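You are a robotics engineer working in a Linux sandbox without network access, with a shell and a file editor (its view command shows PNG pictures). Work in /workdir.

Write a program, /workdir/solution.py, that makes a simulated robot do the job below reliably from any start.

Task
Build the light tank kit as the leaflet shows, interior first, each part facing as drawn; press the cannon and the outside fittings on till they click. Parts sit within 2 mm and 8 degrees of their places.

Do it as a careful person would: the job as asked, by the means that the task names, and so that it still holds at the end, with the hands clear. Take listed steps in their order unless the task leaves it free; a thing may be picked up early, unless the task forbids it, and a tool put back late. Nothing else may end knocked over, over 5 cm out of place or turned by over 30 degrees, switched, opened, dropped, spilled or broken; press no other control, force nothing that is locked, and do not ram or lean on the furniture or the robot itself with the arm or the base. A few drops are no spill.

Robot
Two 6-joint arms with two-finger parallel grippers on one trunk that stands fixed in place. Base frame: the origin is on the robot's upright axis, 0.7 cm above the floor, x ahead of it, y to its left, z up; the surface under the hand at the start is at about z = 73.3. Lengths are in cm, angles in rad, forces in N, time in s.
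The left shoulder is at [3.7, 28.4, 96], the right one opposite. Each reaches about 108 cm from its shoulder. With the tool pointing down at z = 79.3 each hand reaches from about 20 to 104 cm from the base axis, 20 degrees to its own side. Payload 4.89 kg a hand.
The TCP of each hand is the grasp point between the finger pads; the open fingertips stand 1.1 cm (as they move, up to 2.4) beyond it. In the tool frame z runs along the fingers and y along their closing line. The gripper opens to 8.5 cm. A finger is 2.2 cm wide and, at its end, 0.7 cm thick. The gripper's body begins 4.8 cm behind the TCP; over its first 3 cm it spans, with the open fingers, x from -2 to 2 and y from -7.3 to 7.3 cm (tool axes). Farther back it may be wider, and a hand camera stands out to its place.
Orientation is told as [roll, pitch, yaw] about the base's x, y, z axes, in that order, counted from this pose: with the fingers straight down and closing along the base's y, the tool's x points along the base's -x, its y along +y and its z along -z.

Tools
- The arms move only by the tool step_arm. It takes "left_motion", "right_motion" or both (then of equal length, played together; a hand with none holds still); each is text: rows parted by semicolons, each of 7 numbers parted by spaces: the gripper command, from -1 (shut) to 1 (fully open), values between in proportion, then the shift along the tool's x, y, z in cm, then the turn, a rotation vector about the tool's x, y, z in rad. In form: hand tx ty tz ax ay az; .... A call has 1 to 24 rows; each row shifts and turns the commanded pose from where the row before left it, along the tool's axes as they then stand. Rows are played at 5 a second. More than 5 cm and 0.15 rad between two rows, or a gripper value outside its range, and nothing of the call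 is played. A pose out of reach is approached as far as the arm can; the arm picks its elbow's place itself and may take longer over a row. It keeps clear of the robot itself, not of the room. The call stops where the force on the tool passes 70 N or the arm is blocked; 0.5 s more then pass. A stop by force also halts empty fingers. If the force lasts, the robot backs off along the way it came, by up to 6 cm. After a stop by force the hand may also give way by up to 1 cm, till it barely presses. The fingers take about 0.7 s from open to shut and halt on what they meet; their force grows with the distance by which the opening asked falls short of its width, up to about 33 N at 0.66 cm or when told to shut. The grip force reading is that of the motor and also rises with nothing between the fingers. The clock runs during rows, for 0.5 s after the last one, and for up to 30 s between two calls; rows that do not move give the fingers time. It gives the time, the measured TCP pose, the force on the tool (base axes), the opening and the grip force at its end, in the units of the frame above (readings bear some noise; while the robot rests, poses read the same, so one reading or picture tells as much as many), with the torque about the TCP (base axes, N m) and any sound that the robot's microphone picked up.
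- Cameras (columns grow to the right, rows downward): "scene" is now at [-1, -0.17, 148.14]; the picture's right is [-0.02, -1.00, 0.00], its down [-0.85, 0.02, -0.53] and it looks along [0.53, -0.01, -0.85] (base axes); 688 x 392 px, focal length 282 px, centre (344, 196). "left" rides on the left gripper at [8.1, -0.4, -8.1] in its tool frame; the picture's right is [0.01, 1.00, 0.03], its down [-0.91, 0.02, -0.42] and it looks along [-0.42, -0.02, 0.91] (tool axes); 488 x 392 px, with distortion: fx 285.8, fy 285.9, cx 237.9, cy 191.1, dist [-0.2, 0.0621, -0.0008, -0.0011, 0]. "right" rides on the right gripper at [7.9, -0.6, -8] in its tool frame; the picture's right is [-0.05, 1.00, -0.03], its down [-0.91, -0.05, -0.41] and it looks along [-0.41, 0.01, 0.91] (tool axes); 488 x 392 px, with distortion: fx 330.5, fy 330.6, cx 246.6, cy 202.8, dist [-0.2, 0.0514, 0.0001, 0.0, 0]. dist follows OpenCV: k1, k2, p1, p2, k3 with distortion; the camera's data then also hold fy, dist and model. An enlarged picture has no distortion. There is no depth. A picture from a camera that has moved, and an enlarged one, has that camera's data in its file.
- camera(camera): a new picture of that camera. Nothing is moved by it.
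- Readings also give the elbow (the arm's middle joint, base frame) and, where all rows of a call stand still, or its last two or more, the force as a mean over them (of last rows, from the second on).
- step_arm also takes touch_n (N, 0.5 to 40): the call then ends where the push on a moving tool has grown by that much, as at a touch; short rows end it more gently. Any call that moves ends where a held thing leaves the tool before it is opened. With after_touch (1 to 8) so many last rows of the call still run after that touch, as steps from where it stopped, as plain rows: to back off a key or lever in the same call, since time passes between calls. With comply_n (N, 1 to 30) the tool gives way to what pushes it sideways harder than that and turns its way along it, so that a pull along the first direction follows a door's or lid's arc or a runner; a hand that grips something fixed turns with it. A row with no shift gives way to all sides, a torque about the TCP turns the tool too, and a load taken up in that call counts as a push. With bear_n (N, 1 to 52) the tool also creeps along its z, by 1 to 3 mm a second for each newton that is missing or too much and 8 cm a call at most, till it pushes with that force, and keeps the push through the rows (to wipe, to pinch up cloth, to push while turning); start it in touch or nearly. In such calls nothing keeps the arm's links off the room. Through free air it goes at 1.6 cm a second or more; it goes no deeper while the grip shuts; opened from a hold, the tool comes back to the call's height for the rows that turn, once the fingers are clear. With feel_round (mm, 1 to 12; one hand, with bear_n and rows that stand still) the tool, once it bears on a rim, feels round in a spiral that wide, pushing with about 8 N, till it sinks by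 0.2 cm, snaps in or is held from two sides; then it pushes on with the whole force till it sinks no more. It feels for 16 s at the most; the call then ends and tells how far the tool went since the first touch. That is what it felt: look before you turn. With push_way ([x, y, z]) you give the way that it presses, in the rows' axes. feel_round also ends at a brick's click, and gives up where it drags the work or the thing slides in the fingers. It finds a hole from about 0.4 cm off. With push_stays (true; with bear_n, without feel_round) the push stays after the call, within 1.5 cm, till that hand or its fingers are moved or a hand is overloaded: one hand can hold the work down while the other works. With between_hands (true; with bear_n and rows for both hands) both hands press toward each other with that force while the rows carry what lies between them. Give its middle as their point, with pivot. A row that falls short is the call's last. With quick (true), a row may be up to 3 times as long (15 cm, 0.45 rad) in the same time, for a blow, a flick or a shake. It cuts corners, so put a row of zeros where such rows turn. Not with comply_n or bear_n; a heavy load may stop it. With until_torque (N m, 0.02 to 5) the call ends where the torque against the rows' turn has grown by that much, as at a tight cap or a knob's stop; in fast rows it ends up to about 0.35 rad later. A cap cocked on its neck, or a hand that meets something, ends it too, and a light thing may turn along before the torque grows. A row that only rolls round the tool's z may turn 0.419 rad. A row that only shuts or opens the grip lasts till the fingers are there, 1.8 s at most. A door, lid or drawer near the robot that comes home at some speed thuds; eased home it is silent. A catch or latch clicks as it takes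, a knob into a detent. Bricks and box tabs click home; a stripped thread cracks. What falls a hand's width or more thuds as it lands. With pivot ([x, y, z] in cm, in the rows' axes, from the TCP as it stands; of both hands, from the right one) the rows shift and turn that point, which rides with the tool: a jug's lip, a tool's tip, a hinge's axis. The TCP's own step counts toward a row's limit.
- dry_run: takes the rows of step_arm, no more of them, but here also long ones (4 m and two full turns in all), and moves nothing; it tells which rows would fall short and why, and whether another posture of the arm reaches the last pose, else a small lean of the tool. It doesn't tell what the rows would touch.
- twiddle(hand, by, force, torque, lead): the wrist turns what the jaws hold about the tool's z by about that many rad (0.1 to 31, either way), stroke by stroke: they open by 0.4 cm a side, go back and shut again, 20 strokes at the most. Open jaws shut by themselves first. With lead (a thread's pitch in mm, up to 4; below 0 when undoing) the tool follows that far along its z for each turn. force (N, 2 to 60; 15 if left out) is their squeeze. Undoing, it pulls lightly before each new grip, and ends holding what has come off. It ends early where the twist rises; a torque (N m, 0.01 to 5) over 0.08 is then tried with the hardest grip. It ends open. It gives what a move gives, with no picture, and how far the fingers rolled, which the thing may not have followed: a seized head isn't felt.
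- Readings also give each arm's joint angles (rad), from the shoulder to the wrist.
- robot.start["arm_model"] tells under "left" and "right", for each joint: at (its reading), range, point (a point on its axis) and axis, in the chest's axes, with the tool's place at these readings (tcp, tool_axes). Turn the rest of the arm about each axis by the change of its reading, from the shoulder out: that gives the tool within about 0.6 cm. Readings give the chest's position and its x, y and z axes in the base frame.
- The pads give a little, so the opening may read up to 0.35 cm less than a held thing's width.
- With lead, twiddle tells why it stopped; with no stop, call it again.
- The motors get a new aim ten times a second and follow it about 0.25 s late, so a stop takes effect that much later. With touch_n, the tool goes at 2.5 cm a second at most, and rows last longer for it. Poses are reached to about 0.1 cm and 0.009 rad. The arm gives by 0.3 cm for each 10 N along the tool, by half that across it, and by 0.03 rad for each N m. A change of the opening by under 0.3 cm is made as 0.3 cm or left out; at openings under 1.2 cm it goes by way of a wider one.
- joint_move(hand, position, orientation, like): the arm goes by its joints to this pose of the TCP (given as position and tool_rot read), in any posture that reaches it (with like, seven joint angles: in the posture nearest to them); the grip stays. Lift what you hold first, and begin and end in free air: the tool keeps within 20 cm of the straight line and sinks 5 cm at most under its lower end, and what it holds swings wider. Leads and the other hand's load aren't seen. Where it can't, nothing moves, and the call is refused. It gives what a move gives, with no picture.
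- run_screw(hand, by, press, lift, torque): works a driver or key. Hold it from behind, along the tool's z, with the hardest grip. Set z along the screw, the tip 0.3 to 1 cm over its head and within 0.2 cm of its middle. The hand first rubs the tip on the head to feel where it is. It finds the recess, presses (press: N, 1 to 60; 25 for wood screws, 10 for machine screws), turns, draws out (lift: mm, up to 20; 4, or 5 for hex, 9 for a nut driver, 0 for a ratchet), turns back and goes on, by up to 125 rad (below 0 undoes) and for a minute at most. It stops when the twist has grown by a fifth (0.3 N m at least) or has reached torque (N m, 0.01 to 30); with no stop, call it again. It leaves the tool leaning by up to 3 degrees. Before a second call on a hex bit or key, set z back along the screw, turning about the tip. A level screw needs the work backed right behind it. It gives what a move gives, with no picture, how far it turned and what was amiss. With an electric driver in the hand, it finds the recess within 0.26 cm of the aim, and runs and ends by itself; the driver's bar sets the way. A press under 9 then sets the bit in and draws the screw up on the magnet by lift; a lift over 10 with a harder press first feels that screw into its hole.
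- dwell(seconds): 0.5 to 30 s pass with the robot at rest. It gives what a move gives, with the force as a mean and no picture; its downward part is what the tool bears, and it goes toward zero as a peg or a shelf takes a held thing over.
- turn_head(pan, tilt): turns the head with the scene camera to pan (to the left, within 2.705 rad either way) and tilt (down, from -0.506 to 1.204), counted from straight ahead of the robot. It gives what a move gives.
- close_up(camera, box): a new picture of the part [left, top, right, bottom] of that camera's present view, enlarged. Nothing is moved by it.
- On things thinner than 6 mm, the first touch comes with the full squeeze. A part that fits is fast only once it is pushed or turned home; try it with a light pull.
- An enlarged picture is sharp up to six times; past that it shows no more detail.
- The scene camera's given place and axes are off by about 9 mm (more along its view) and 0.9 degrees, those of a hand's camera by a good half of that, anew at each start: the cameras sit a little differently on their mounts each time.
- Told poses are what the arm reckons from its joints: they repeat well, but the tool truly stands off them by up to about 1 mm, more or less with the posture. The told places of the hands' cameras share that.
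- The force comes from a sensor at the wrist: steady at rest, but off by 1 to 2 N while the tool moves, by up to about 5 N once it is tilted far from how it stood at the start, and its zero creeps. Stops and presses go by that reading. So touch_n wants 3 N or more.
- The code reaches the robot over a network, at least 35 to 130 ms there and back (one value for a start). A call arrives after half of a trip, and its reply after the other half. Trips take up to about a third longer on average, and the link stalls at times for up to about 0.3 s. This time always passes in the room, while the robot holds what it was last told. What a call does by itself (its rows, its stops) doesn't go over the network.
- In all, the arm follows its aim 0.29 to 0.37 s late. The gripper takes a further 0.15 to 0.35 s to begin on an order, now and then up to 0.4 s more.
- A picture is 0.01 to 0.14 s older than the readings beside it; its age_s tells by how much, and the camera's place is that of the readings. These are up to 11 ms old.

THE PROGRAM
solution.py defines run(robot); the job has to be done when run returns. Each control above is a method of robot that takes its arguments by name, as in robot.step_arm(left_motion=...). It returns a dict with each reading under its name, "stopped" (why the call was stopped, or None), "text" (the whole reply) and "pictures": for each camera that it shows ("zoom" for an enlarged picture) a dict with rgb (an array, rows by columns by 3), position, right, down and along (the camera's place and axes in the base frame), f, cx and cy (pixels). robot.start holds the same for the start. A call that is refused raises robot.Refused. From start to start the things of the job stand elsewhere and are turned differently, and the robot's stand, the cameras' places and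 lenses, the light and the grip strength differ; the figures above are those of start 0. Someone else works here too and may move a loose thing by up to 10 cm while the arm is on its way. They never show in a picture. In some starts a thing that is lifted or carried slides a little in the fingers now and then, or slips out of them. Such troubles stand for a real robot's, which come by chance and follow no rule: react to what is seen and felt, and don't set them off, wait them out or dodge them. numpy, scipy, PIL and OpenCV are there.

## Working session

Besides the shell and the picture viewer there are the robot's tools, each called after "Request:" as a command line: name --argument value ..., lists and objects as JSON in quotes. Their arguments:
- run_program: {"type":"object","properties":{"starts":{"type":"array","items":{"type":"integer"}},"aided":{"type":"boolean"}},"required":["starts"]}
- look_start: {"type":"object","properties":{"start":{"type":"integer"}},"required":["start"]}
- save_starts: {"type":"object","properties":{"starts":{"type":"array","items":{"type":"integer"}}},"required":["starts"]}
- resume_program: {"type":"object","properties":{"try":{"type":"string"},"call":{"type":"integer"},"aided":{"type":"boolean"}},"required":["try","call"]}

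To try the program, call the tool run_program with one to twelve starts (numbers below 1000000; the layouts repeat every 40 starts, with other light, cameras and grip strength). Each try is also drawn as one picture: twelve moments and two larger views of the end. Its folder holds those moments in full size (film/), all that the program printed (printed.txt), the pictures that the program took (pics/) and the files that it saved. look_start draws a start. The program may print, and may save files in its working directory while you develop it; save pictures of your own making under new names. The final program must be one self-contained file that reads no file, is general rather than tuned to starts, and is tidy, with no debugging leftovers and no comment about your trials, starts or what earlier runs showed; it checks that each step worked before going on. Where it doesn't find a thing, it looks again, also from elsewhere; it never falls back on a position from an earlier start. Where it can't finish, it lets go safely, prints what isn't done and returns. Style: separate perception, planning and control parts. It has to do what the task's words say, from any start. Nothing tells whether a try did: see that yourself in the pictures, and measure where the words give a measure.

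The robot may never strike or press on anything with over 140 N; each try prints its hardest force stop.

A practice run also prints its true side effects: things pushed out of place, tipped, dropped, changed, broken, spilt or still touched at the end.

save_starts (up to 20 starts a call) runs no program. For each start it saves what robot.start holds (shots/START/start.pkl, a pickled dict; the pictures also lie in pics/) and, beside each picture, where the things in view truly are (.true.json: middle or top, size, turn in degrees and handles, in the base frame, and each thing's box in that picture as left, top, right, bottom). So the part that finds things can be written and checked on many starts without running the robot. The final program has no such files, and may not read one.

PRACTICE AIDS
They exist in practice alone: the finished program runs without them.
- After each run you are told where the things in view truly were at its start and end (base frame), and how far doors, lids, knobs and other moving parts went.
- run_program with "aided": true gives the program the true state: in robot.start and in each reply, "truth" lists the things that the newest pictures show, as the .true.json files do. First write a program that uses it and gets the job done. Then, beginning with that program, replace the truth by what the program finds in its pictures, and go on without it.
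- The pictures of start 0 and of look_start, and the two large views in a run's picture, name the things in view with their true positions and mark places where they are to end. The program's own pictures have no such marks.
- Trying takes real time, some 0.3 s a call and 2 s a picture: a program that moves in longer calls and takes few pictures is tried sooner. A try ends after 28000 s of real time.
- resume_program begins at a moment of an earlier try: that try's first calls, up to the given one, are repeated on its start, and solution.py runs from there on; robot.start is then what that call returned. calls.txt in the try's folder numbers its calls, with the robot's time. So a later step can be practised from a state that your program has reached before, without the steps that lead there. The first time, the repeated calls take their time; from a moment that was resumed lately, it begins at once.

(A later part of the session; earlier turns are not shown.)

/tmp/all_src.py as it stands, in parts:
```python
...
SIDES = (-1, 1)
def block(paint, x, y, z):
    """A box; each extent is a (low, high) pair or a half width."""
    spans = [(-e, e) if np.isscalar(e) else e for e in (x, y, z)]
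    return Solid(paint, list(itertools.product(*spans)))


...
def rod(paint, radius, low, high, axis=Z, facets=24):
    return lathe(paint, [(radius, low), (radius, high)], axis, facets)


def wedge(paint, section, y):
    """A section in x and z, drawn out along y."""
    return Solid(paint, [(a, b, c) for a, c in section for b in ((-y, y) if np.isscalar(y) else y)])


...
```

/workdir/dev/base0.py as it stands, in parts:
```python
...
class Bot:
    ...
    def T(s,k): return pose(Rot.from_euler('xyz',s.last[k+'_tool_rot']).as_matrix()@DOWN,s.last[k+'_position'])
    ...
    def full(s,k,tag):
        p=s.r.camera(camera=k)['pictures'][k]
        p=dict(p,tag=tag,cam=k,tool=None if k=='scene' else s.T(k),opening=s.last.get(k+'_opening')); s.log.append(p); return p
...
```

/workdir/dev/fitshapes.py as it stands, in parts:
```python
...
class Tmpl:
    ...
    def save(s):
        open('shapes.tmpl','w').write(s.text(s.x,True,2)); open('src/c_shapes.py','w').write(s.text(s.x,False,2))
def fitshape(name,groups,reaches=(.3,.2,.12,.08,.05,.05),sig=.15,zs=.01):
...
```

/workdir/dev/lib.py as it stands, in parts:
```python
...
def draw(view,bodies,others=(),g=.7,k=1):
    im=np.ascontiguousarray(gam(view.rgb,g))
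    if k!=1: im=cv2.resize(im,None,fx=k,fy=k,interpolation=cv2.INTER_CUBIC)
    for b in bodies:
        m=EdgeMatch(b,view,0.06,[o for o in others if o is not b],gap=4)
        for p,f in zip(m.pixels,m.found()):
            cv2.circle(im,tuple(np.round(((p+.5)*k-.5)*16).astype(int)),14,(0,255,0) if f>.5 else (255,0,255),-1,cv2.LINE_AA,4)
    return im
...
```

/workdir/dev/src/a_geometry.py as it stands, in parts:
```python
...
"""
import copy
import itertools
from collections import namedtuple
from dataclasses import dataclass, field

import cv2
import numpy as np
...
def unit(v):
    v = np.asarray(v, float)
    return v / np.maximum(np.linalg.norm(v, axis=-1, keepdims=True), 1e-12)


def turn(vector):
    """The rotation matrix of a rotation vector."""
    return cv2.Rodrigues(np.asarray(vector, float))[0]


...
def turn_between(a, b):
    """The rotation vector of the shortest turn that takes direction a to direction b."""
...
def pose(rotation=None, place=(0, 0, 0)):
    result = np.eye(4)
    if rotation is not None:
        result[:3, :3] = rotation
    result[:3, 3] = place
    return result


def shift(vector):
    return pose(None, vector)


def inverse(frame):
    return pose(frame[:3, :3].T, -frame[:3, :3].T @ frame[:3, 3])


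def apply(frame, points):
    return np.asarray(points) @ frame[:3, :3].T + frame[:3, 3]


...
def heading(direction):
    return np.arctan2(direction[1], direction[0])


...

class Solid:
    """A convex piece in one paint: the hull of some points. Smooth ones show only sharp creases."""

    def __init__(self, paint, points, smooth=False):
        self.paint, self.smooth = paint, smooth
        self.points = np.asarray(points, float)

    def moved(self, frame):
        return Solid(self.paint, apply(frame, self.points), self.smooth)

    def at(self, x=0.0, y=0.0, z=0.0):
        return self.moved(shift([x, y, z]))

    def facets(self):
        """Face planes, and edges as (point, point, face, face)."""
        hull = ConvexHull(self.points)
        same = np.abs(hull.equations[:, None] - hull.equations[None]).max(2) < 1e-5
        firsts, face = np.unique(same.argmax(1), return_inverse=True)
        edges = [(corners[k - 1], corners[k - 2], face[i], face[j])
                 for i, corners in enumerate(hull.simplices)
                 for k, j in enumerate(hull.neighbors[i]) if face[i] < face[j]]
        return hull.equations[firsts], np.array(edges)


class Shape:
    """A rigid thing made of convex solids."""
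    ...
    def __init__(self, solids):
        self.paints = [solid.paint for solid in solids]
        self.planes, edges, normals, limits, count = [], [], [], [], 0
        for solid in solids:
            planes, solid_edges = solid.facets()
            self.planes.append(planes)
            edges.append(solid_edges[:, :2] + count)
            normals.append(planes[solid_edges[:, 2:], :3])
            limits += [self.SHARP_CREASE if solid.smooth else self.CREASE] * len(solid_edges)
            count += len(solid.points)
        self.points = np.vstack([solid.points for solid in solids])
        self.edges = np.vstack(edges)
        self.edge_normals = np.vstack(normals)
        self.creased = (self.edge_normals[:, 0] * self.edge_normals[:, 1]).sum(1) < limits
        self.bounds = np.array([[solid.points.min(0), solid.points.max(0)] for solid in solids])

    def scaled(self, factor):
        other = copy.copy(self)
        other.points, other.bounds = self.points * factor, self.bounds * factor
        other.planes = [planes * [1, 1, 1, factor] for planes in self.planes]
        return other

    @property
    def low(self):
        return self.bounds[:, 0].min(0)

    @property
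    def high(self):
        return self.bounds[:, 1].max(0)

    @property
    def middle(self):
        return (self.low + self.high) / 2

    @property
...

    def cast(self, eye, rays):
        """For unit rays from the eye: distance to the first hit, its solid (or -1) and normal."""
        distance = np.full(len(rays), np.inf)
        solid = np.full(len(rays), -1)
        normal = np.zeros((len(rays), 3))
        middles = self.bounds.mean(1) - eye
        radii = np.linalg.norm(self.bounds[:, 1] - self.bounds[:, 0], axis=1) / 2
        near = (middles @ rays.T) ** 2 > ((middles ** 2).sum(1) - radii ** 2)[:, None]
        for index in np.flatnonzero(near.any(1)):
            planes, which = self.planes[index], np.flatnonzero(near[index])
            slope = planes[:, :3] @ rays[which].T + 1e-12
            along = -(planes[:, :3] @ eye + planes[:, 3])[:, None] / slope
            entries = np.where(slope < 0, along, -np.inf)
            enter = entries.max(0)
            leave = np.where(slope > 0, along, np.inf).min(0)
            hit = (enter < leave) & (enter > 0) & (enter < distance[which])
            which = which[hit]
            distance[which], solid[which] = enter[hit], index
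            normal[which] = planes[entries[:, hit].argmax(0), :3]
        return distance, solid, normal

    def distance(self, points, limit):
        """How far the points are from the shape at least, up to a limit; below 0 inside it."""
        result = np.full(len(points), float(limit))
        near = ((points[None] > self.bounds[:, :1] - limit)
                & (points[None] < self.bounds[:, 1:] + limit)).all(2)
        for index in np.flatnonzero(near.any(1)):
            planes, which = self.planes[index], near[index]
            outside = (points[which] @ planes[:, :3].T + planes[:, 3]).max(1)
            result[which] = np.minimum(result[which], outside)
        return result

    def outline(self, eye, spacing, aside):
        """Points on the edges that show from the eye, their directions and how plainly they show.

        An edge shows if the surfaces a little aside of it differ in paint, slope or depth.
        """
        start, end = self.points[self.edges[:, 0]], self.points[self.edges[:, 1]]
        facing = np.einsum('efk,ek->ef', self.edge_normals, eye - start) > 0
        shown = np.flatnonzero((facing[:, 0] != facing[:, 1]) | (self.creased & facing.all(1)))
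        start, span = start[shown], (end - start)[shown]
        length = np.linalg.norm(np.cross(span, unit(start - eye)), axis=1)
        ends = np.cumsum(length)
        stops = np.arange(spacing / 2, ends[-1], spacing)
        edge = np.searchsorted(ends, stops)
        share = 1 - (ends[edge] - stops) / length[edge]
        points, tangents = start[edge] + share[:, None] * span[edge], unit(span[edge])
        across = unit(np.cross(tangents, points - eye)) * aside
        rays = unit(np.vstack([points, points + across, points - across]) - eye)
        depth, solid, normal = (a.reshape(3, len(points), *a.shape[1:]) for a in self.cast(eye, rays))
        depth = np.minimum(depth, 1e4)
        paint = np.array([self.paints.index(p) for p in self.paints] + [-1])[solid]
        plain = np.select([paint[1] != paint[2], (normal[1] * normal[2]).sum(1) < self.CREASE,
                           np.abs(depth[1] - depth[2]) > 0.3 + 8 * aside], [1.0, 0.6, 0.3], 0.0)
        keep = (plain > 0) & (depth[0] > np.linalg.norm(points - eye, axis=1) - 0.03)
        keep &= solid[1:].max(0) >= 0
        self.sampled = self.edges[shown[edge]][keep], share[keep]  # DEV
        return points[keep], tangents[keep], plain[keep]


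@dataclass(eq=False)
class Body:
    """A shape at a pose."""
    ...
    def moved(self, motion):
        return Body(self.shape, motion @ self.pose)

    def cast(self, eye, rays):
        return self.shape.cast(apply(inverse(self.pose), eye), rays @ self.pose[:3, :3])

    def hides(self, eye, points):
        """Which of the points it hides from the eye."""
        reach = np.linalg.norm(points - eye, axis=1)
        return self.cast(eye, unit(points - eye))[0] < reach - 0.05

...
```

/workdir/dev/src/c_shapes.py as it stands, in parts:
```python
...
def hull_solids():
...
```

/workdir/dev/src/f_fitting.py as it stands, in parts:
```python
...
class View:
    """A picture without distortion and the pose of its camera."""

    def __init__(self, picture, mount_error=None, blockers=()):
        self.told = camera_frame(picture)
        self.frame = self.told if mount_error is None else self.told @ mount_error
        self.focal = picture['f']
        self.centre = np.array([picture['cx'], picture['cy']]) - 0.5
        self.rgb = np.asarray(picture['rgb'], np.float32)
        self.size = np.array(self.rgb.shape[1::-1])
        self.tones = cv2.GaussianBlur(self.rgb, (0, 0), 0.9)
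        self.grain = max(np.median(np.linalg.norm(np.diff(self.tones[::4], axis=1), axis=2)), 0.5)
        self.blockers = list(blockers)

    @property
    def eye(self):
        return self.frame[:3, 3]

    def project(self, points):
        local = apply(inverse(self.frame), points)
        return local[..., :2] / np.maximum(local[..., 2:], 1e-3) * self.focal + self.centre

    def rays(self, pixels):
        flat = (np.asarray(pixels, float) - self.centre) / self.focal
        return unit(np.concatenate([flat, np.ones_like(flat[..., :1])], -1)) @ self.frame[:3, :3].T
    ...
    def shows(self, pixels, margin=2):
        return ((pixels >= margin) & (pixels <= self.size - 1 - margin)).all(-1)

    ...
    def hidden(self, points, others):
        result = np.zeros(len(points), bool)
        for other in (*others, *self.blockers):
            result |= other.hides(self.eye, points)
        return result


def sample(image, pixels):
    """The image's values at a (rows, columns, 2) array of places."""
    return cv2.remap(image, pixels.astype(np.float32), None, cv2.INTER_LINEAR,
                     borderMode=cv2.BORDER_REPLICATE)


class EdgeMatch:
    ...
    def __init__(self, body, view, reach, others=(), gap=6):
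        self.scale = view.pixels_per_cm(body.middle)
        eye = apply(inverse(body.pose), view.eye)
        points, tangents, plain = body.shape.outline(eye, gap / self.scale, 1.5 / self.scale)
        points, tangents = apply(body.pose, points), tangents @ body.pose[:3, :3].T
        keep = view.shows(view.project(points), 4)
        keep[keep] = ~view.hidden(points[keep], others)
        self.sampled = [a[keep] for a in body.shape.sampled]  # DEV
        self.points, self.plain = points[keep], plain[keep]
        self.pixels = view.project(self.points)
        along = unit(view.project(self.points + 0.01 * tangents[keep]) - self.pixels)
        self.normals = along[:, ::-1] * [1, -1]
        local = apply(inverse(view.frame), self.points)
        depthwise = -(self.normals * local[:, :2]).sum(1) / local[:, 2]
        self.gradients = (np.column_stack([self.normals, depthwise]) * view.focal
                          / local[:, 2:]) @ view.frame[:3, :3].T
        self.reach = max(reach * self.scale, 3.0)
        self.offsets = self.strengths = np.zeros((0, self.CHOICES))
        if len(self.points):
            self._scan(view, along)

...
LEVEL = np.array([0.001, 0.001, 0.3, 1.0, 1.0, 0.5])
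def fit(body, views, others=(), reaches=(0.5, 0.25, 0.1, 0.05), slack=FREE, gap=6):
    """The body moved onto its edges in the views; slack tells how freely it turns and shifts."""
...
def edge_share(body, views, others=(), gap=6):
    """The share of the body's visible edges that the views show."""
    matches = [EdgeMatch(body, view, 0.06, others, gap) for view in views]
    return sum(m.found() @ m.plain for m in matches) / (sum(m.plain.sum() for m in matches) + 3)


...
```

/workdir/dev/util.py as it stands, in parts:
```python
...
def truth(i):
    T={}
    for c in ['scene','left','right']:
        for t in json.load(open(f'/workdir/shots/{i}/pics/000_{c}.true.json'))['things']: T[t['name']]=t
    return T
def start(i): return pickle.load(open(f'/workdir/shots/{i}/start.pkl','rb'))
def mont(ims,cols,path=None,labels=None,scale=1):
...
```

View /workdir/dev/v/a.png

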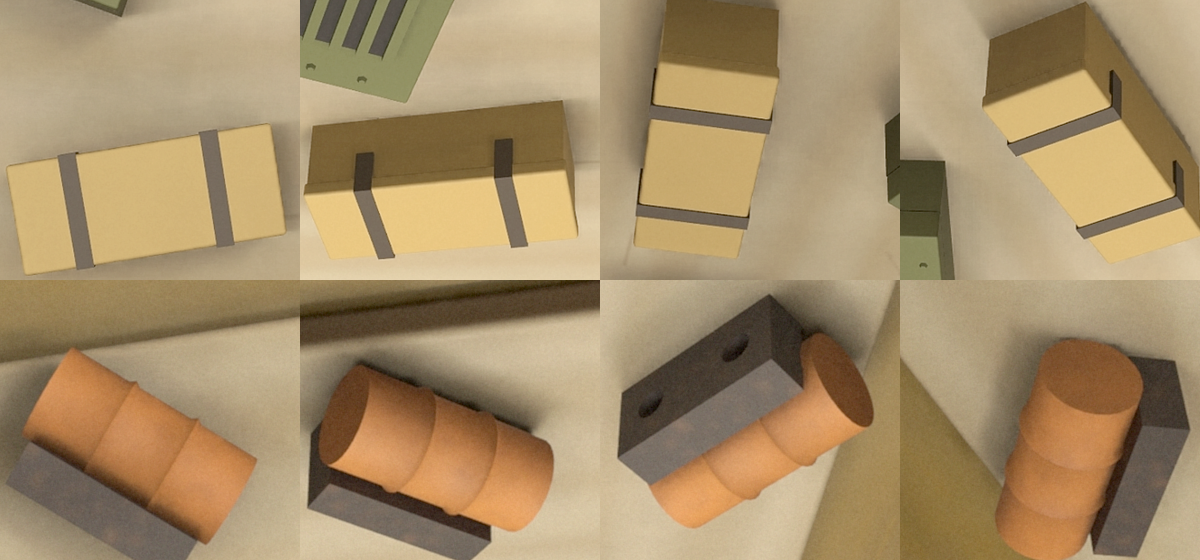

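```bash
cd /workdir/dev && python3 - <<'E'
t=open('src/a_geometry.py').read()
a=t.index("        self.bounds = np.array([[solid.points.min(0)"); b=t.index("    def cast(self, eye, rays):\n        \"\"\"For unit")
t=t[:a]+'''        self.bounds = np.array([[solid.points.min(0), solid.points.max(0)] for solid in solids])
        self.low, self.high = self.points.min(0), self.points.max(0)
        self.middle = (self.low + self.high) / 2
        self.radius = np.linalg.norm(self.high - self.low) / 2

    def scaled(self, factor):
        return Shape([Solid(s.paint, s.points * factor, s.smooth) for s in self.solids])

    @cached_property
    def skeleton(self):
        """Points along its edges, a few millimetres apart."""
        points = np.vstack([beads(a, b, 0.3) for a, b in self.points[self.edges]])
        return points[np.unique(np.round(points / 0.4), axis=0, return_index=True)[1]]

    @cached_property
    def centre_of_mass(self):
        volumes = [ConvexHull(solid.points).volume for solid in self.solids]
        return np.average(self.bounds.mean(1), axis=0, weights=volumes)

'''+t[b:]
t=t.replace("        self.paints = [solid.paint for solid in solids]\n","        self.solids, self.paints = solids, [solid.paint for solid in solids]\n")
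t=t.replace("import copy\n","").replace("from dataclasses import dataclass, field\n","from dataclasses import dataclass, field\nfrom functools import cached_property, lru_cache\n")
t=t.replace('''class Solid:
''','''def beads(a, b, spacing):
    """Evenly spread points from a to b, no farther apart than the spacing."""
    return np.linspace(a, b, int(np.linalg.norm(np.subtract(b, a)) / spacing) + 2)


def grid(xs, ys):
    """All pairs of two ranges, as a (len(xs), len(ys), 2) array."""
    return np.stack(np.meshgrid(xs, ys, indexing='ij'), -1)


class Solid:
''')
t=t.replace('''    def outline(self, eye, spacing, aside):''','''    def outline(self, eye, spacing, aside, wanted=None):''')
t=t.replace('''        across = unit(np.cross(tangents''','''        if wanted:
            chosen = wanted(points)
            points, tangents = points[chosen], tangents[chosen]
        across = unit(np.cross(tangents''')
t=t.replace("        self.sampled = self.edges[shown[edge]][keep], share[keep]  # DEV\n","")
t=t.replace('''@dataclass(eq=False)
class Body:''','''@dataclass(eq=False)
class Body:''').replace('''    @property
    def middle(self):
        return apply(self.pose, self.shape.middle)''','''    @cached_property
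    def middle(self):
        return apply(self.pose, self.shape.middle)''')
t=t.replace('''    def distance(self, points, limit):
        return self.shape.distance(apply(inverse(self.pose), points), limit)
''','''    def distance(self, points, limit):
        return self.shape.distance(apply(inverse(self.pose), points), limit)

    def is_near(self, point, limit):
        """Whether the point lies within a limit of the body's bounding box."""
        local = (point - self.pose[:3, 3]) @ self.pose[:3, :3]
        return bool(((local > self.shape.low - limit) & (local < self.shape.high + limit)).all())
''')
open('src/a_geometry.py','w').write(t)
t=open('src/f_fitting.py').read()
t=t.replace('''        points, tangents, plain = body.shape.outline(eye, gap / self.scale, 1.5 / self.scale)
        points, tangents = apply(body.pose, points), tangents @ body.pose[:3, :3].T
        keep = view.shows(view.project(points), 4)
        keep[keep] = ~view.hidden(points[keep], others)
        self.sampled = [a[keep] for a in body.shape.sampled]  # DEV
''','''        points, tangents, plain = body.shape.outline(
            eye, gap / self.scale, 1.5 / self.scale, lambda p: view.shows(view.project(apply(body.pose, p)), 4))
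        points, tangents = apply(body.pose, points), tangents @ body.pose[:3, :3].T
        keep = ~view.hidden(points, others)
''')
t=t.replace('''    def __init__(self, picture, mount_error=None, blockers=()):''','''    def __init__(self, picture, mount_error=None, blockers=(), green=None):''')
t=t.replace('''    """A picture without distortion and the pose of its camera."""''','''    """A picture without distortion and the pose of its camera.

    Blockers are bodies of the robot that may stand in the picture; green is the tint that the
    kit's green has for this camera, if known.
    """''')
t=t.replace("        self.blockers = list(blockers)\n","        self.blockers, self.green = list(blockers), green\n")
open('src/f_fitting.py','w').write(t)
t=open('src/c_shapes.py').read().replace("'ochre'","'tan'")
t+='''def leaflet_solids():
    return [wedge('paper', [(-12.6, 0), (12.6, 0), (0.1, 26.9), (-0.1, 26.9)], 21)]


'''
open('src/c_shapes.py','w').write(t)
E
cat > src/d_kit.py <<'E'
# How each paint looks from above, against the kit's green, as logarithms of red over green,
# blue over green and brightness.
PAINTS = {'green': (0, 0, 0), 'black': (0.05, 0.25, -0.55), 'blue': (-0.18, 0.52, 0.03),
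          'brass': (0.3, -0.5, 0), 'glass': (0.05, 0.25, 0.5), 'grey': (0.04, 0.32, 0.27),
          'iron': (0.14, 0.26, -0.5), 'leather': (0.35, 0.16, -0.25), 'lining': (0.15, 0.23, 0.2),
          'primer': (0.51, 0.2, -0.3), 'red': (0.73, 0.19, -0.33), 'rust': (0.4, 0.08, -0.25),
          'steel': (0.07, 0.3, 0.1), 'tan': (0.2, -0.07, 0.35), 'track': (0.07, 0.15, -0.8),
          'orange': (0.49, -0.19, 0), 'paper': (0.05, 0.33, 0.9)}


@dataclass(frozen=True)
class Kind:
    """A kind of part. Its seats are places in the hull's frame, where it faces as the hull does."""
    name: str
    solids: callable
    seats: tuple
    symmetry: int = 1     # in how many turns about its upright axis it looks the same
    clicks: bool = False
    rivets: tuple = ()    # the first and last rivet's x, where only they show which way it faces


# In the leaflet's order of steps.
KINDS = (Kind('gearbox', gearbox_solids, ((8.7, 0, 1.65),), symmetry=2),
         Kind('seat', seat_solids, ((5.5, 0, 1.65),)),
         Kind('shell bin', shell_bin_solids, ((1.5, 0, 1.65),), symmetry=2),
         Kind('engine', engine_solids, ((-3.7, 0, 1.65),), symmetry=2),
         Kind('radiator', radiator_solids, ((-7.3, 0, 1.65),), symmetry=2),
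         Kind('fuel cell', fuel_cell_solids, ((-9.3, 0, 1.65),), symmetry=2),
         Kind('nose deck', nose_deck_solids, ((8.3, 0, 4.4),)),
         Kind('turret deck', turret_deck_solids, ((2.4, 0, 4.4),), rivets=(-2.1, 1.7)),
         Kind('exhaust deck', exhaust_deck_solids, ((-8.55, 0, 4.4),)),
         Kind('grille deck', grille_deck_solids, ((-3.2, 0, 4.4),), rivets=(-1.8, 1.4)),
         Kind('turret', turret_solids, ((2.5, 0, 6.2),)),
         Kind('cannon', cannon_solids, ((6.5, 0, 6.8),), clicks=True),
         Kind('searchlight', searchlight_solids, ((3.65, -1.7, 8.9),), clicks=True),
         Kind('cupola', cupola_solids, ((1.3, 0.9, 8.9),), symmetry=8, clicks=True),
         Kind('hatch', hatch_solids, ((8.8, 2.9, 6.2),), symmetry=12, clicks=True),
         Kind('crate', crate_solids, ((2.4, 5.8, 4.4), (2.4, -5.8, 4.4)), symmetry=2, clicks=True),
         Kind('drum', drum_solids, ((-8.0, 5.8, 4.4), (-8.0, -5.8, 4.4)), symmetry=2, clicks=True))


@dataclass(eq=False)
class Part:
    kind: Kind
    shape: Shape
    seat: np.ndarray      # its pose in the hull's frame once it is built in
    body: Body = None     # where it lies loose, if that is known
    built_in: bool = False


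@dataclass(eq=False)
class World:
    """What is known of the work place. The table's x points away from the robot."""
    table: Body
    board: Body
    leaflet: Body
    tank: Body            # the hull with all that is built in so far
    size: float = 1.0     # the kit's size over its nominal size
    parts: list = field(default_factory=list)

    @property
    def level(self):
        """The height of the board's top."""
        return self.board.pose[2, 3]

    def loose(self, without=None):
        return [part.body for part in self.parts if part.body and part is not without]

    def things(self, without=None):
        return [self.tank, self.leaflet, *self.loose(without)]

    def obstacles(self, without=None):
        return [self.table, self.board, surroundings(self.table), *self.things(without)]

    def ground(self, points):
        """The height of the board or the table under each of the points."""
        flat = np.column_stack([points[:, :2], np.full(len(points), self.level - 0.1)])
        return np.where(self.board.distance(flat, 0.1) < 0, self.level, self.table.pose[2, 3])

    def build_in(self, part):
        solids = self.tank.shape.solids + [solid.moved(part.seat) for solid in part.shape.solids]
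        self.tank = Body(Shape(solids), self.tank.pose)
        part.body, part.built_in = None, True


@lru_cache
def surroundings(table):
    """What stands round the table: walls behind and to the right, a side table and a strip lamp."""
    (front, right, _), (back, left, _) = table.shape.low, table.shape.high
    return Body(Shape([block('grey', (back, back + 50), 200, (-80, 150)),
                       block('grey', 200, (right - 50, right), (-80, 150)),
                       block('grey', (front + 10, back), (left + 1, left + 80), (-80, 20)),
                       block('grey', (front + 15, back), (right, left), (72, 150))]), table.pose)


def resting_turns(shape, symmetry):
    """The rotations in which a shape is likely to lie, upright first."""
    faces = ConvexHull(shape.points - shape.centre_of_mass).equations
    downs = (Y, Z) if symmetry > 2 else (Y, X, Z) if symmetry == 2 else (Y, -Y, X, -X, Z)
    result = [np.eye(3)]
    for down in downs:
        near = faces[faces[:, :3] @ down > 0.9]
        if len(near) and -near[:, 3].max() < 1.35 * shape.centre_of_mass[2] + 0.3:
            result.append(turn(turn_between(near[near[:, 3].argmax(), :3], -Z)))
    return result


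E
cat > src/e_robot.py <<'E'
# ======================================================================================
# Shapes: the robot
# ======================================================================================

OUTWARD = {'left': 1, 'right': -1}
DOWN = np.diag([-1.0, 1.0, -1.0])    # the tool's axes when its fingers point straight down
WIDEST = 8.5
UPPER_ARM, FOREARM, WRIST_OFFSET, WRIST_LINK, TOOL_LENGTH = 42.5, 39.2, 13.4, 10.0, 24.2
TRUNK = Body(Shape([block('black', (-20, 16), 53, (0, 81))]), np.eye(4))

Posture = namedtuple('Posture', 'azimuth stretch roll limbs')


def posture(side, tool):
    """How the arm stands for a tool pose, or None if it can't.

    Stretch is the cosine of the elbow's angle; limbs are (end, end, radius), the upper arm first.
    """
    base = np.array([6.0, 42.0 * OUTWARD[side], 96.0])
    along = tool[:3, 2]
    wrist = tool[:3, 3] - TOOL_LENGTH * along
    distance = np.linalg.norm((wrist - base)[:2])
    if distance < WRIST_OFFSET + 2:
        return None
    azimuth = heading(wrist - base) + OUTWARD[side] * np.arcsin(WRIST_OFFSET / distance)
    ahead, left = turn(Z * azimuth).T[:2]
    inward, link = -OUTWARD[side] * left, unit(np.cross(along, left))
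    hinge = wrist - WRIST_LINK * link
    forward, upward = (hinge - base) @ ahead, hinge[2] - base[2]
    stretch = (forward ** 2 + upward ** 2 - UPPER_ARM ** 2 - FOREARM ** 2) / (2 * UPPER_ARM * FOREARM)
    roll = np.arctan2(np.cross(link, tool[:3, 0]) @ along, -link @ tool[:3, 0])
    if not -0.94 < stretch < 0.98 or abs(roll) > 2.98:
        return None
    rise = np.arctan2(upward, forward) + np.arctan2(np.sqrt(1 - stretch ** 2), UPPER_ARM / FOREARM + stretch)
    elbow = base + UPPER_ARM * (np.cos(rise) * ahead + np.sin(rise) * Z)
    limbs = [(base + 13.8 * inward, elbow + 13.8 * inward, 5.5),
             (elbow + 2 * inward, elbow + 14 * inward, 5.5),
             (elbow + 0.7 * inward, hinge - 12.7 * inward, 4.0),
             (hinge - 14.7 * inward, hinge, 4.0),
             (hinge - link, wrist + link, 4.0),
             (wrist - 2 * along, wrist + 14 * along, 4.3),
             (*apply(tool, [(3, 0, -13), (8.5, 0, -9.3)]), 2.4)]
    return Posture(azimuth, stretch, roll, limbs)


def fingertip(opening):
    """How far the fingertips stand beyond the TCP."""
    return np.sqrt(5.75 ** 2 - (opening / 2 - 0.55) ** 2) - 3.3


def finger_pieces(opening):
    """A finger's pad and links, each as a half width and an outline in the tool's y and z."""
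    y, z = opening / 2, fingertip(opening)
    crank = (5.6 + 0.14 * opening, -6.6 - 0.28 * opening)
    return [(1.1, [(y, z), (y + 0.72, z), (y + 0.72, z - 3.75), (y, z - 3.75)]),
            (0.75, [(y + 0.7, z - 0.5), (y + 1.35, z - 0.9), (y + 3.05, z - 4.9), (y + 0.1, z - 4.9)]),
            (1.95, [(y + 0.1, z - 4.3), (y + 0.75, z - 3.75), (y + 1.4, z - 4.3), (2.0, -7.9), (0.6, -7.9)]),
            (1.4, [(y + 1.5, z - 4.6), (y + 3.05, z - 4.9), crank, (3.0, -8.9)])]


@lru_cache
def gripper_shape(opening):
    return Shape([Solid('black', [(x, side * y, z) for y, z in outline for x in (-half, half)])
                  for half, outline in finger_pieces(opening) for side in SIDES])


@lru_cache
def gripper_points(*openings):
    """Points all over the fingers at each of the openings, and on the palm."""
    points = [(x, y, -6.0) for x in (-2, 0, 2) for y in (-2, 0, 2)]
    for half, outline in itertools.chain(*map(finger_pieces, openings)):
        fine = half < 1.2
        for a, b in zip(outline, outline[1:] + outline[:1]):
            points += [(x, side * y, z) for y, z in beads(a, b, 0.5 if fine else 1.5)[1:]
                       for x in beads(-half, half, 0.8 if fine else 2) for side in SIDES]
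    return np.array(points)


def arm_bodies(side, tool, opening):
    """The arm and its gripper, as things that hide or hinder."""
    stance = posture(side, tool)
    limbs = [rod('grey', radius + 0.5, -radius, np.linalg.norm(b - a) + radius, unit(b - a), 8).at(*a)
             for a, b, radius in (stance.limbs if stance else [])]
    return [Body(gripper_shape(round(opening, 1)), tool)] + ([Body(Shape(limbs), np.eye(4))] if limbs else [])


E
cat > src/g_finding.py <<'E'
# ======================================================================================
# Perception: finding things by their outlines and paints
# ======================================================================================

def tints(rgb):
    red, green, blue = np.moveaxis(np.log(np.asarray(rgb) + 8.0), -1, 0)
    return np.stack([red - green, blue - green, green], -1)


def paint_likeness(view, colours, expected, upness=None):
    """How well colours fit the expected paints (0 to 1); upness is the z of their faces' normals."""
    shade = 0.45 if upness is None else np.clip(1 - upness, 0, 1.2)[:, None]
    spread = np.array([0.1, 0.13, 0.65 if upness is None else 0.5]) * (1.6 if view.green is None else 1)
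    green = tints([100, 103, 68]) if view.green is None else view.green
    off = (tints(colours) - green - expected - shade * np.array([0.05, -0.08, -0.75])) / spread
    return 1 / (1 + (np.square(off).sum(-1) / 3) ** 2)


def surface_samples(body, view, others=(), count=16):
    """Colours, paints and upness at a grid of places where the view shows the body."""
    corners = np.clip(view.project(body.points), 0, view.size - 1)
    pixels = grid(*np.linspace(corners.min(0), corners.max(0), count).T).reshape(-1, 2)
    rays = view.rays(pixels)
    depth, solid, normal = body.cast(view.eye, rays)
    keep = solid >= 0
    keep[keep] = ~view.hidden(view.eye + rays[keep] * depth[keep, None], others)
    paints = np.array(body.shape.paints)[solid[keep]]
    return sample(view.tones, pixels[None])[0, keep], paints, normal[keep] @ body.pose[2, :3]


def paint_share(body, views, others=()):
    """The share of the body's visible surface that has the right colour in the views."""
    likenesses = []
    for view in views:
        colours, paints, upness = surface_samples(body, view, others)
        expected = np.reshape([PAINTS[paint] for paint in paints], (-1, 3))
        likenesses.extend(paint_likeness(view, colours, expected, upness))
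    return sum(likenesses) / (len(likenesses) + 2)


def green_of(body, views):
    """The tint of the body's green top faces in the views."""
    samples = [surface_samples(body, view, count=40) for view in views]
    return tints(np.median(np.vstack([colours[(paints == 'green') & (upness > 0.7)]
                                      for colours, paints, upness in samples]), axis=0))


Sighting = namedtuple('Sighting', 'likeness body')


def sighting(body, views, others=(), gap=4):
    return Sighting(edge_share(body, views, others, gap) * paint_share(body, views, others), body)


def best(sightings):
    return max(sightings, key=lambda seen: seen.likeness, default=Sighting(0.0, None))


class Patch:
    """A view laid flat on a level plane round a spot, as maps of its edges and paints.

    The patch's x points away from the camera; extent is how far from the spot it is searched.
    """

    DIRECTIONS, MARGIN, FINE = 8, 25, 3

    def __init__(self, view, spot, extent, step):
        self.view, self.step = view, step
        self.frame = pose(turn(Z * heading(spot - view.eye)), spot)
        self.eye = apply(inverse(self.frame), view.eye)
        self.half = np.ceil(np.divide(extent, step)).astype(int)
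        counts = (2 * (self.half + self.MARGIN) + 1) * self.FINE
        flat = grid(*((np.arange(n) - n // 2) * step / self.FINE for n in counts))
        pixels = view.project(spot + flat @ self.frame[:3, :2].T)
        picture, inside = sample(view.tones, pixels), view.shows(pixels)
        coarse = (slice(self.FINE // 2, None, self.FINE),) * 2
        maps = [(edges * inside)[coarse] for edges in self._edge_maps(np.sqrt(picture + 8))]
        maps += [paint_likeness(view, picture[coarse], tint) * inside[coarse] for tint in PAINTS.values()]
        self.windows = np.lib.stride_tricks.sliding_window_view(
            (255 * np.array(maps)).astype(np.uint8), 2 * self.half + 1, axis=(1, 2))

    def _edge_maps(self, picture):
        by_x, by_y = (cv2.Sobel(picture, -1, k, 1 - k, scale=1 / 8) for k in (0, 1))
        xx, yy, xy = (by_x * by_x).sum(2), (by_y * by_y).sum(2), (by_x * by_y).sum(2)
        rise = np.sqrt(np.hypot(xx - yy, 2 * xy))
        sharp = np.maximum(rise - 0.6 * cv2.blur(rise, (7, 7)) - np.median(rise), 0)
        strength, doubled = sharp / (sharp + 0.08), np.arctan2(2 * xy, xx - yy)
        for direction in np.arange(self.DIRECTIONS) * np.pi / self.DIRECTIONS:
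            edges = strength * np.maximum(np.cos(doubled - np.float32(2 * direction)), 0) ** 2
            yield cv2.GaussianBlur(cv2.dilate(edges, np.ones((3, 3))), (0, 0), 1.0)


class Finder:
    """Slides a shape's outlines, for each way in which it may lie, over patches."""

    def __init__(self, shape, rests, symmetry, step):
        count = int(np.ceil(max(3.5 * shape.radius / step, 20) / 2) * 2)
        headings = [turn(Z * 2 * np.pi * k / count) for k in range(count)]
        self.shape, self.step, self.stencils = shape, step, {}
        self.turns = [(rest, spin @ rotation) for rest, rotation in enumerate(rests)
                      for spin in headings[:count // symmetry if abs(rotation[2, 2]) > 0.99 else count]]

    def _stencil(self, rotation, eye):
        """Where, in a patch's maps, its edges and its paints are when its middle is at the spot."""
        def flat(points):
            return (eye + (points - eye) * eye[2] / (eye[2] - points[:, 2:]))[:, :2]

        def cells(channels, places):
            return (channels, *np.clip(np.round(places.T / self.step).astype(int) + Patch.MARGIN, 0, 2 * Patch.MARGIN))

        body = Body(self.shape, pose(rotation, -rotation @ self.shape.middle))
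        points, tangents, plain = self.shape.outline(apply(inverse(body.pose), eye), self.step, 0.6 * self.step)
        points, tangents = apply(body.pose, points[plain > 0.5]), tangents[plain > 0.5] @ rotation.T
        places = flat(points)
        across = heading((flat(points + 0.01 * tangents) - places).T) + np.pi / 2
        directions = np.round(across * Patch.DIRECTIONS / np.pi).astype(int) % Patch.DIRECTIONS
        spots = grid(*np.linspace(places.min(0), places.max(0), 10)[1:-1].T).reshape(-1, 2)
        solid = body.cast(eye, unit(spots @ [X, Y] - eye))[1]
        paints = np.array([Patch.DIRECTIONS + list(PAINTS).index(paint) for paint in self.shape.paints])
        return cells(directions, places), cells(paints[solid[solid >= 0]], spots[solid >= 0])

    def proposals(self, patch, count):
        """The likeliest places of the shape in the patch, roughly."""
        key = round(6 * patch.eye[0] / patch.eye[2]), round(3 * np.log(patch.eye[2]))
        if key not in self.stencils:
            self.stencils[key] = [self._stencil(rotation, patch.eye) for _, rotation in self.turns]
        found = []
        for (rest, rotation), stencil in zip(self.turns, self.stencils[key]):
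            edges, paints = (patch.windows[cells].sum(0, np.float32) / (255 * len(cells[0]) + 1) for cells in stencil)
            scores = edges * paints
            place = (np.unravel_index(scores.argmax(), scores.shape) - patch.half) * self.step @ [X, Y]
            found.append((scores.max(), rest, rotation, place))
        chosen = []
        for score, rest, rotation, place in sorted(found, key=lambda item: -item[0]):
            if len(chosen) < count and not any(
                    rest == other[1] and np.trace(rotation @ other[2].T) > 2.5
                    and np.linalg.norm(place - other[3]) < 4 * self.step for other in chosen):
                chosen.append((score, rest, rotation, place))
        return [Sighting(score, Body(self.shape, patch.frame @ pose(rotation, place - rotation @ self.shape.middle)))
                for score, _, rotation, place in chosen]


PART_STEP = 1 / 3


@lru_cache
def part_finder(shape, symmetry):
    return Finder(shape, resting_turns(shape, symmetry), symmetry, PART_STEP)


def slid_to(body, eye, level):
    """The body moved along the line of sight till its lowest point is at the level."""
    sight = body.middle - eye
    return body.moved(shift(sight * (level - body.points[:, 2].min()) / sight[2]))


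def groundings(body, eye, world):
    """The body slid along the line of sight onto each surface on which it may lie."""
    levels = set(world.ground(slid_to(body, eye, world.level - 0.4).points))
    sight = unit(body.middle - eye)
    depth, _, normal = world.tank.cast(eye, sight[None])
    if normal[0, 2] > 0.7:
        levels.add(eye[2] + depth[0] * sight[2])
    return [slid_to(body, eye, level) for level in levels]


def clash(body, other, eye):
    """Whether a body can't be where it seems to be, as the other one fills or hides that place."""
    points = apply(body.pose, body.shape.skeleton)
    inner = (points + body.middle) / 2
    return other.is_near(body.middle, 15) and (other.hides(eye, points).mean() > 0.75
                                               or (other.distance(inner, 0.1) < 0).mean() > 0.3)


def sight_parts(patches, parts, world):
    """Where the patches show the given parts, as a dict of bodies."""
    fixed, sightings = [thing for thing in world.things() if thing not in [p.body for p in parts]], []
    for shape, kind in {part.shape: part.kind for part in parts}.items():
        finder = part_finder(shape, kind.symmetry)
        rough = [(seen, patch.view) for patch in patches for seen in finder.proposals(patch, 4)]
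        for seen, view in sorted(rough, key=lambda item: -item[0].likeness)[:16 * len(kind.seats)]:
            fitted = (fit(body, [view], fixed, (0.5, 0.3, 0.15), RESTING, 4)
                      for body in groundings(seen.body, view.eye, world))
            sightings.append((*best(sighting(body, [view], fixed) for body in fitted), view.eye))
    sight_parts.all = sightings  # DEV
    bodies = {}
    for likeness, body, eye in sorted(sightings, key=lambda item: -item[0] * item[1].shape.radius ** 0.3):
        part = next((p for p in parts if p.shape is body.shape and p not in bodies), None)
        if part and likeness > 0.22 and not any(clash(body, other, eye) for other in [*fixed, *bodies.values()]) \
                and not any(clash(other, body, eye) for other in bodies.values()):
            bodies[part] = body
    return bodies


E
sed -i 's/^LEVEL = np.array.*/&\nRESTING = np.array([0.02, 0.02, 0.3, 1.0, 1.0, 0.01])/' src/f_fitting.py
cat > t12.py <<'E'
from lib import *
import time
ERR=pickle.load(open('scene_err.pkl','rb'))
hull=Shape(hull_solids()); F=Finder(hull,[np.eye(3)],2,1.2); LF=Finder(Shape(leaflet_solids()),[np.eye(3)],2,2.); ims=[]
for st in range(40):
    t0=time.time(); v=View(start(st)['pictures']['scene']); T=truth(st); h=T['tank lower hull']
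    S=[s for spot in ([45,0,76.5],[80,0,76.5]) for s in F.proposals(Patch(v,np.array(spot,float),(20,40),1.2),3)]
    S.sort(key=lambda s:-s.likeness); e=[np.linalg.norm(s.body.middle[:2]-h['centre'][:2]) for s in S]
    b=S[0].body; v.green=green_of(b,[v]); spot=b.middle+[26,0,10]
    Q=LF.proposals(Patch(v,spot,(20,30),2.),3); Q=[sighting(fit(q.body,[v],reaches=(3,2,1),slack=LEVEL*[1,1,1,3,3,.02]),[v]) for q in Q]; q=best(Q)
    print(st,'%.2f err %.1f'%(S[0].likeness,e[0]),'false %.2f'%max([s.likeness for s,x in zip(S,e) if x>8]+[0]),np.round([q.likeness for q in Q],2),'%.1fs'%(time.time()-t0),end=' | ')
    ims.append(draw(v,[b,q.body])[:260,150:550])
mont(ims,6,'v/a.png',scale=.66)
E
python3 t12.py
```

```text
0 0.52 err 0.9 false 0.28 [0.52 0.35 0.18] 0.3s | 1 0.55 err 1.4 false 0.24 [0.57 0.41 0.57] 0.2s | 2 0.44 err 0.9 false 0.27 [0.57 0.4  0.23] 0.1s | 3 0.46 err 1.4 false 0.25 [0.58 0.49 0.28] 0.1s | 4 0.57 err 3.4 false 0.25 [0.52 0.51 0.14] 0.1s | 5 0.53 err 1.5 false 0.27 [0.47 0.35 0.24] 0.1s | 6 0.59 err 3.7 false 0.25 [0.46 0.48 0.22] 0.1s | 7 0.59 err 0.6 false 0.35 [0.54 0.47 0.38] 0.1s | 8 0.57 err 0.2 false 0.26 [0.64 0.64 0.2 ] 0.1s | 9 0.46 err 0.7 false 0.26 [0.63 0.37 0.19] 0.1s | 10 0.56 err 0.6 false 0.23 [0.51 0.36 0.19] 0.1s | 11 0.58 err 1.4 false 0.27 [0.6  0.33 0.21] 0.1s | 12 0.56 err 0.9 false 0.23 [0.53 0.27 0.49] 0.1s | 13 0.44 err 2.0 false 0.23 [0.55 0.49 0.24] 0.1s | 14 0.49 err 3.7 false 0.23 [0.48 0.39 0.34] 0.1s | 15 0.55 err 1.7 false 0.22 [0.4  0.32 0.16] 0.1s | 16 0.54 err 0.6 false 0.25 [0.51 0.53 0.21] 0.1s | 17 0.58 err 1.4 false 0.29 [0.34 0.28 0.14] 0.1s | 18 0.55 err 1.8 false 0.35 [0.58 0.4  0.14] 0.1s | 19 0.57 err 2.5 false 0.24 [0.52 0.35 0.19] 0.1s | 20 0.49 err 1.6 false 0.24 [0.45 0.44 0.2 ] 0.1s | 21 0.48 err 1.5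 false 0.26 [0.49 0.28 0.18] 0.1s | 22 0.51 err 2.3 false 0.28 [0.53 0.53 0.19] 0.1s | 23 0.57 err 1.6 false 0.33 [0.59 0.6  0.22] 0.1s | 24 0.54 err 1.2 false 0.26 [0.53 0.56 0.15] 0.1s | 25 0.52 err 2.9 false 0.31 [0.51 0.53 0.35] 0.1s | 26 0.52 err 2.1 false 0.29 [0.46 0.44 0.12] 0.1s | 27 0.50 err 2.2 false 0.30 [0.4  0.41 0.19] 0.1s | 28 0.56 err 1.5 false 0.24 [0.4  0.55 0.21] 0.1s | 29 0.58 err 1.2 false 0.29 [0.37 0.56 0.16] 0.1s | 30 0.57 err 1.0 false 0.34 [0.5  0.51 0.18] 0.1s | 31 0.48 err 3.2 false 0.24 [0.42 0.34 0.19] 0.1s | 32 0.53 err 3.2 false 0.28 [0.32 0.4  0.24] 0.1s | 33 0.50 err 1.7 false 0.25 [0.56 0.55 0.29] 0.1s | 34 0.56 err 1.6 false 0.27 [0.37 0.46 0.21] 0.1s | 35 0.50 err 2.5 false 0.24 [0.49 0.49 0.46] 0.1s | 36 0.44 err 0.8 false 0.27 [0.52 0.53 0.28] 0.1s | 37 0.50 err 1.4 false 0.27 [0.52 0.37 0.17] 0.1s | 38 0.47 err 2.2 false 0.22 [0.66 0.42 0.16] 0.1s | 39 0.53 err 2.2 false 0.29 [0.41 0.43 0.18] 0.1s | 
```

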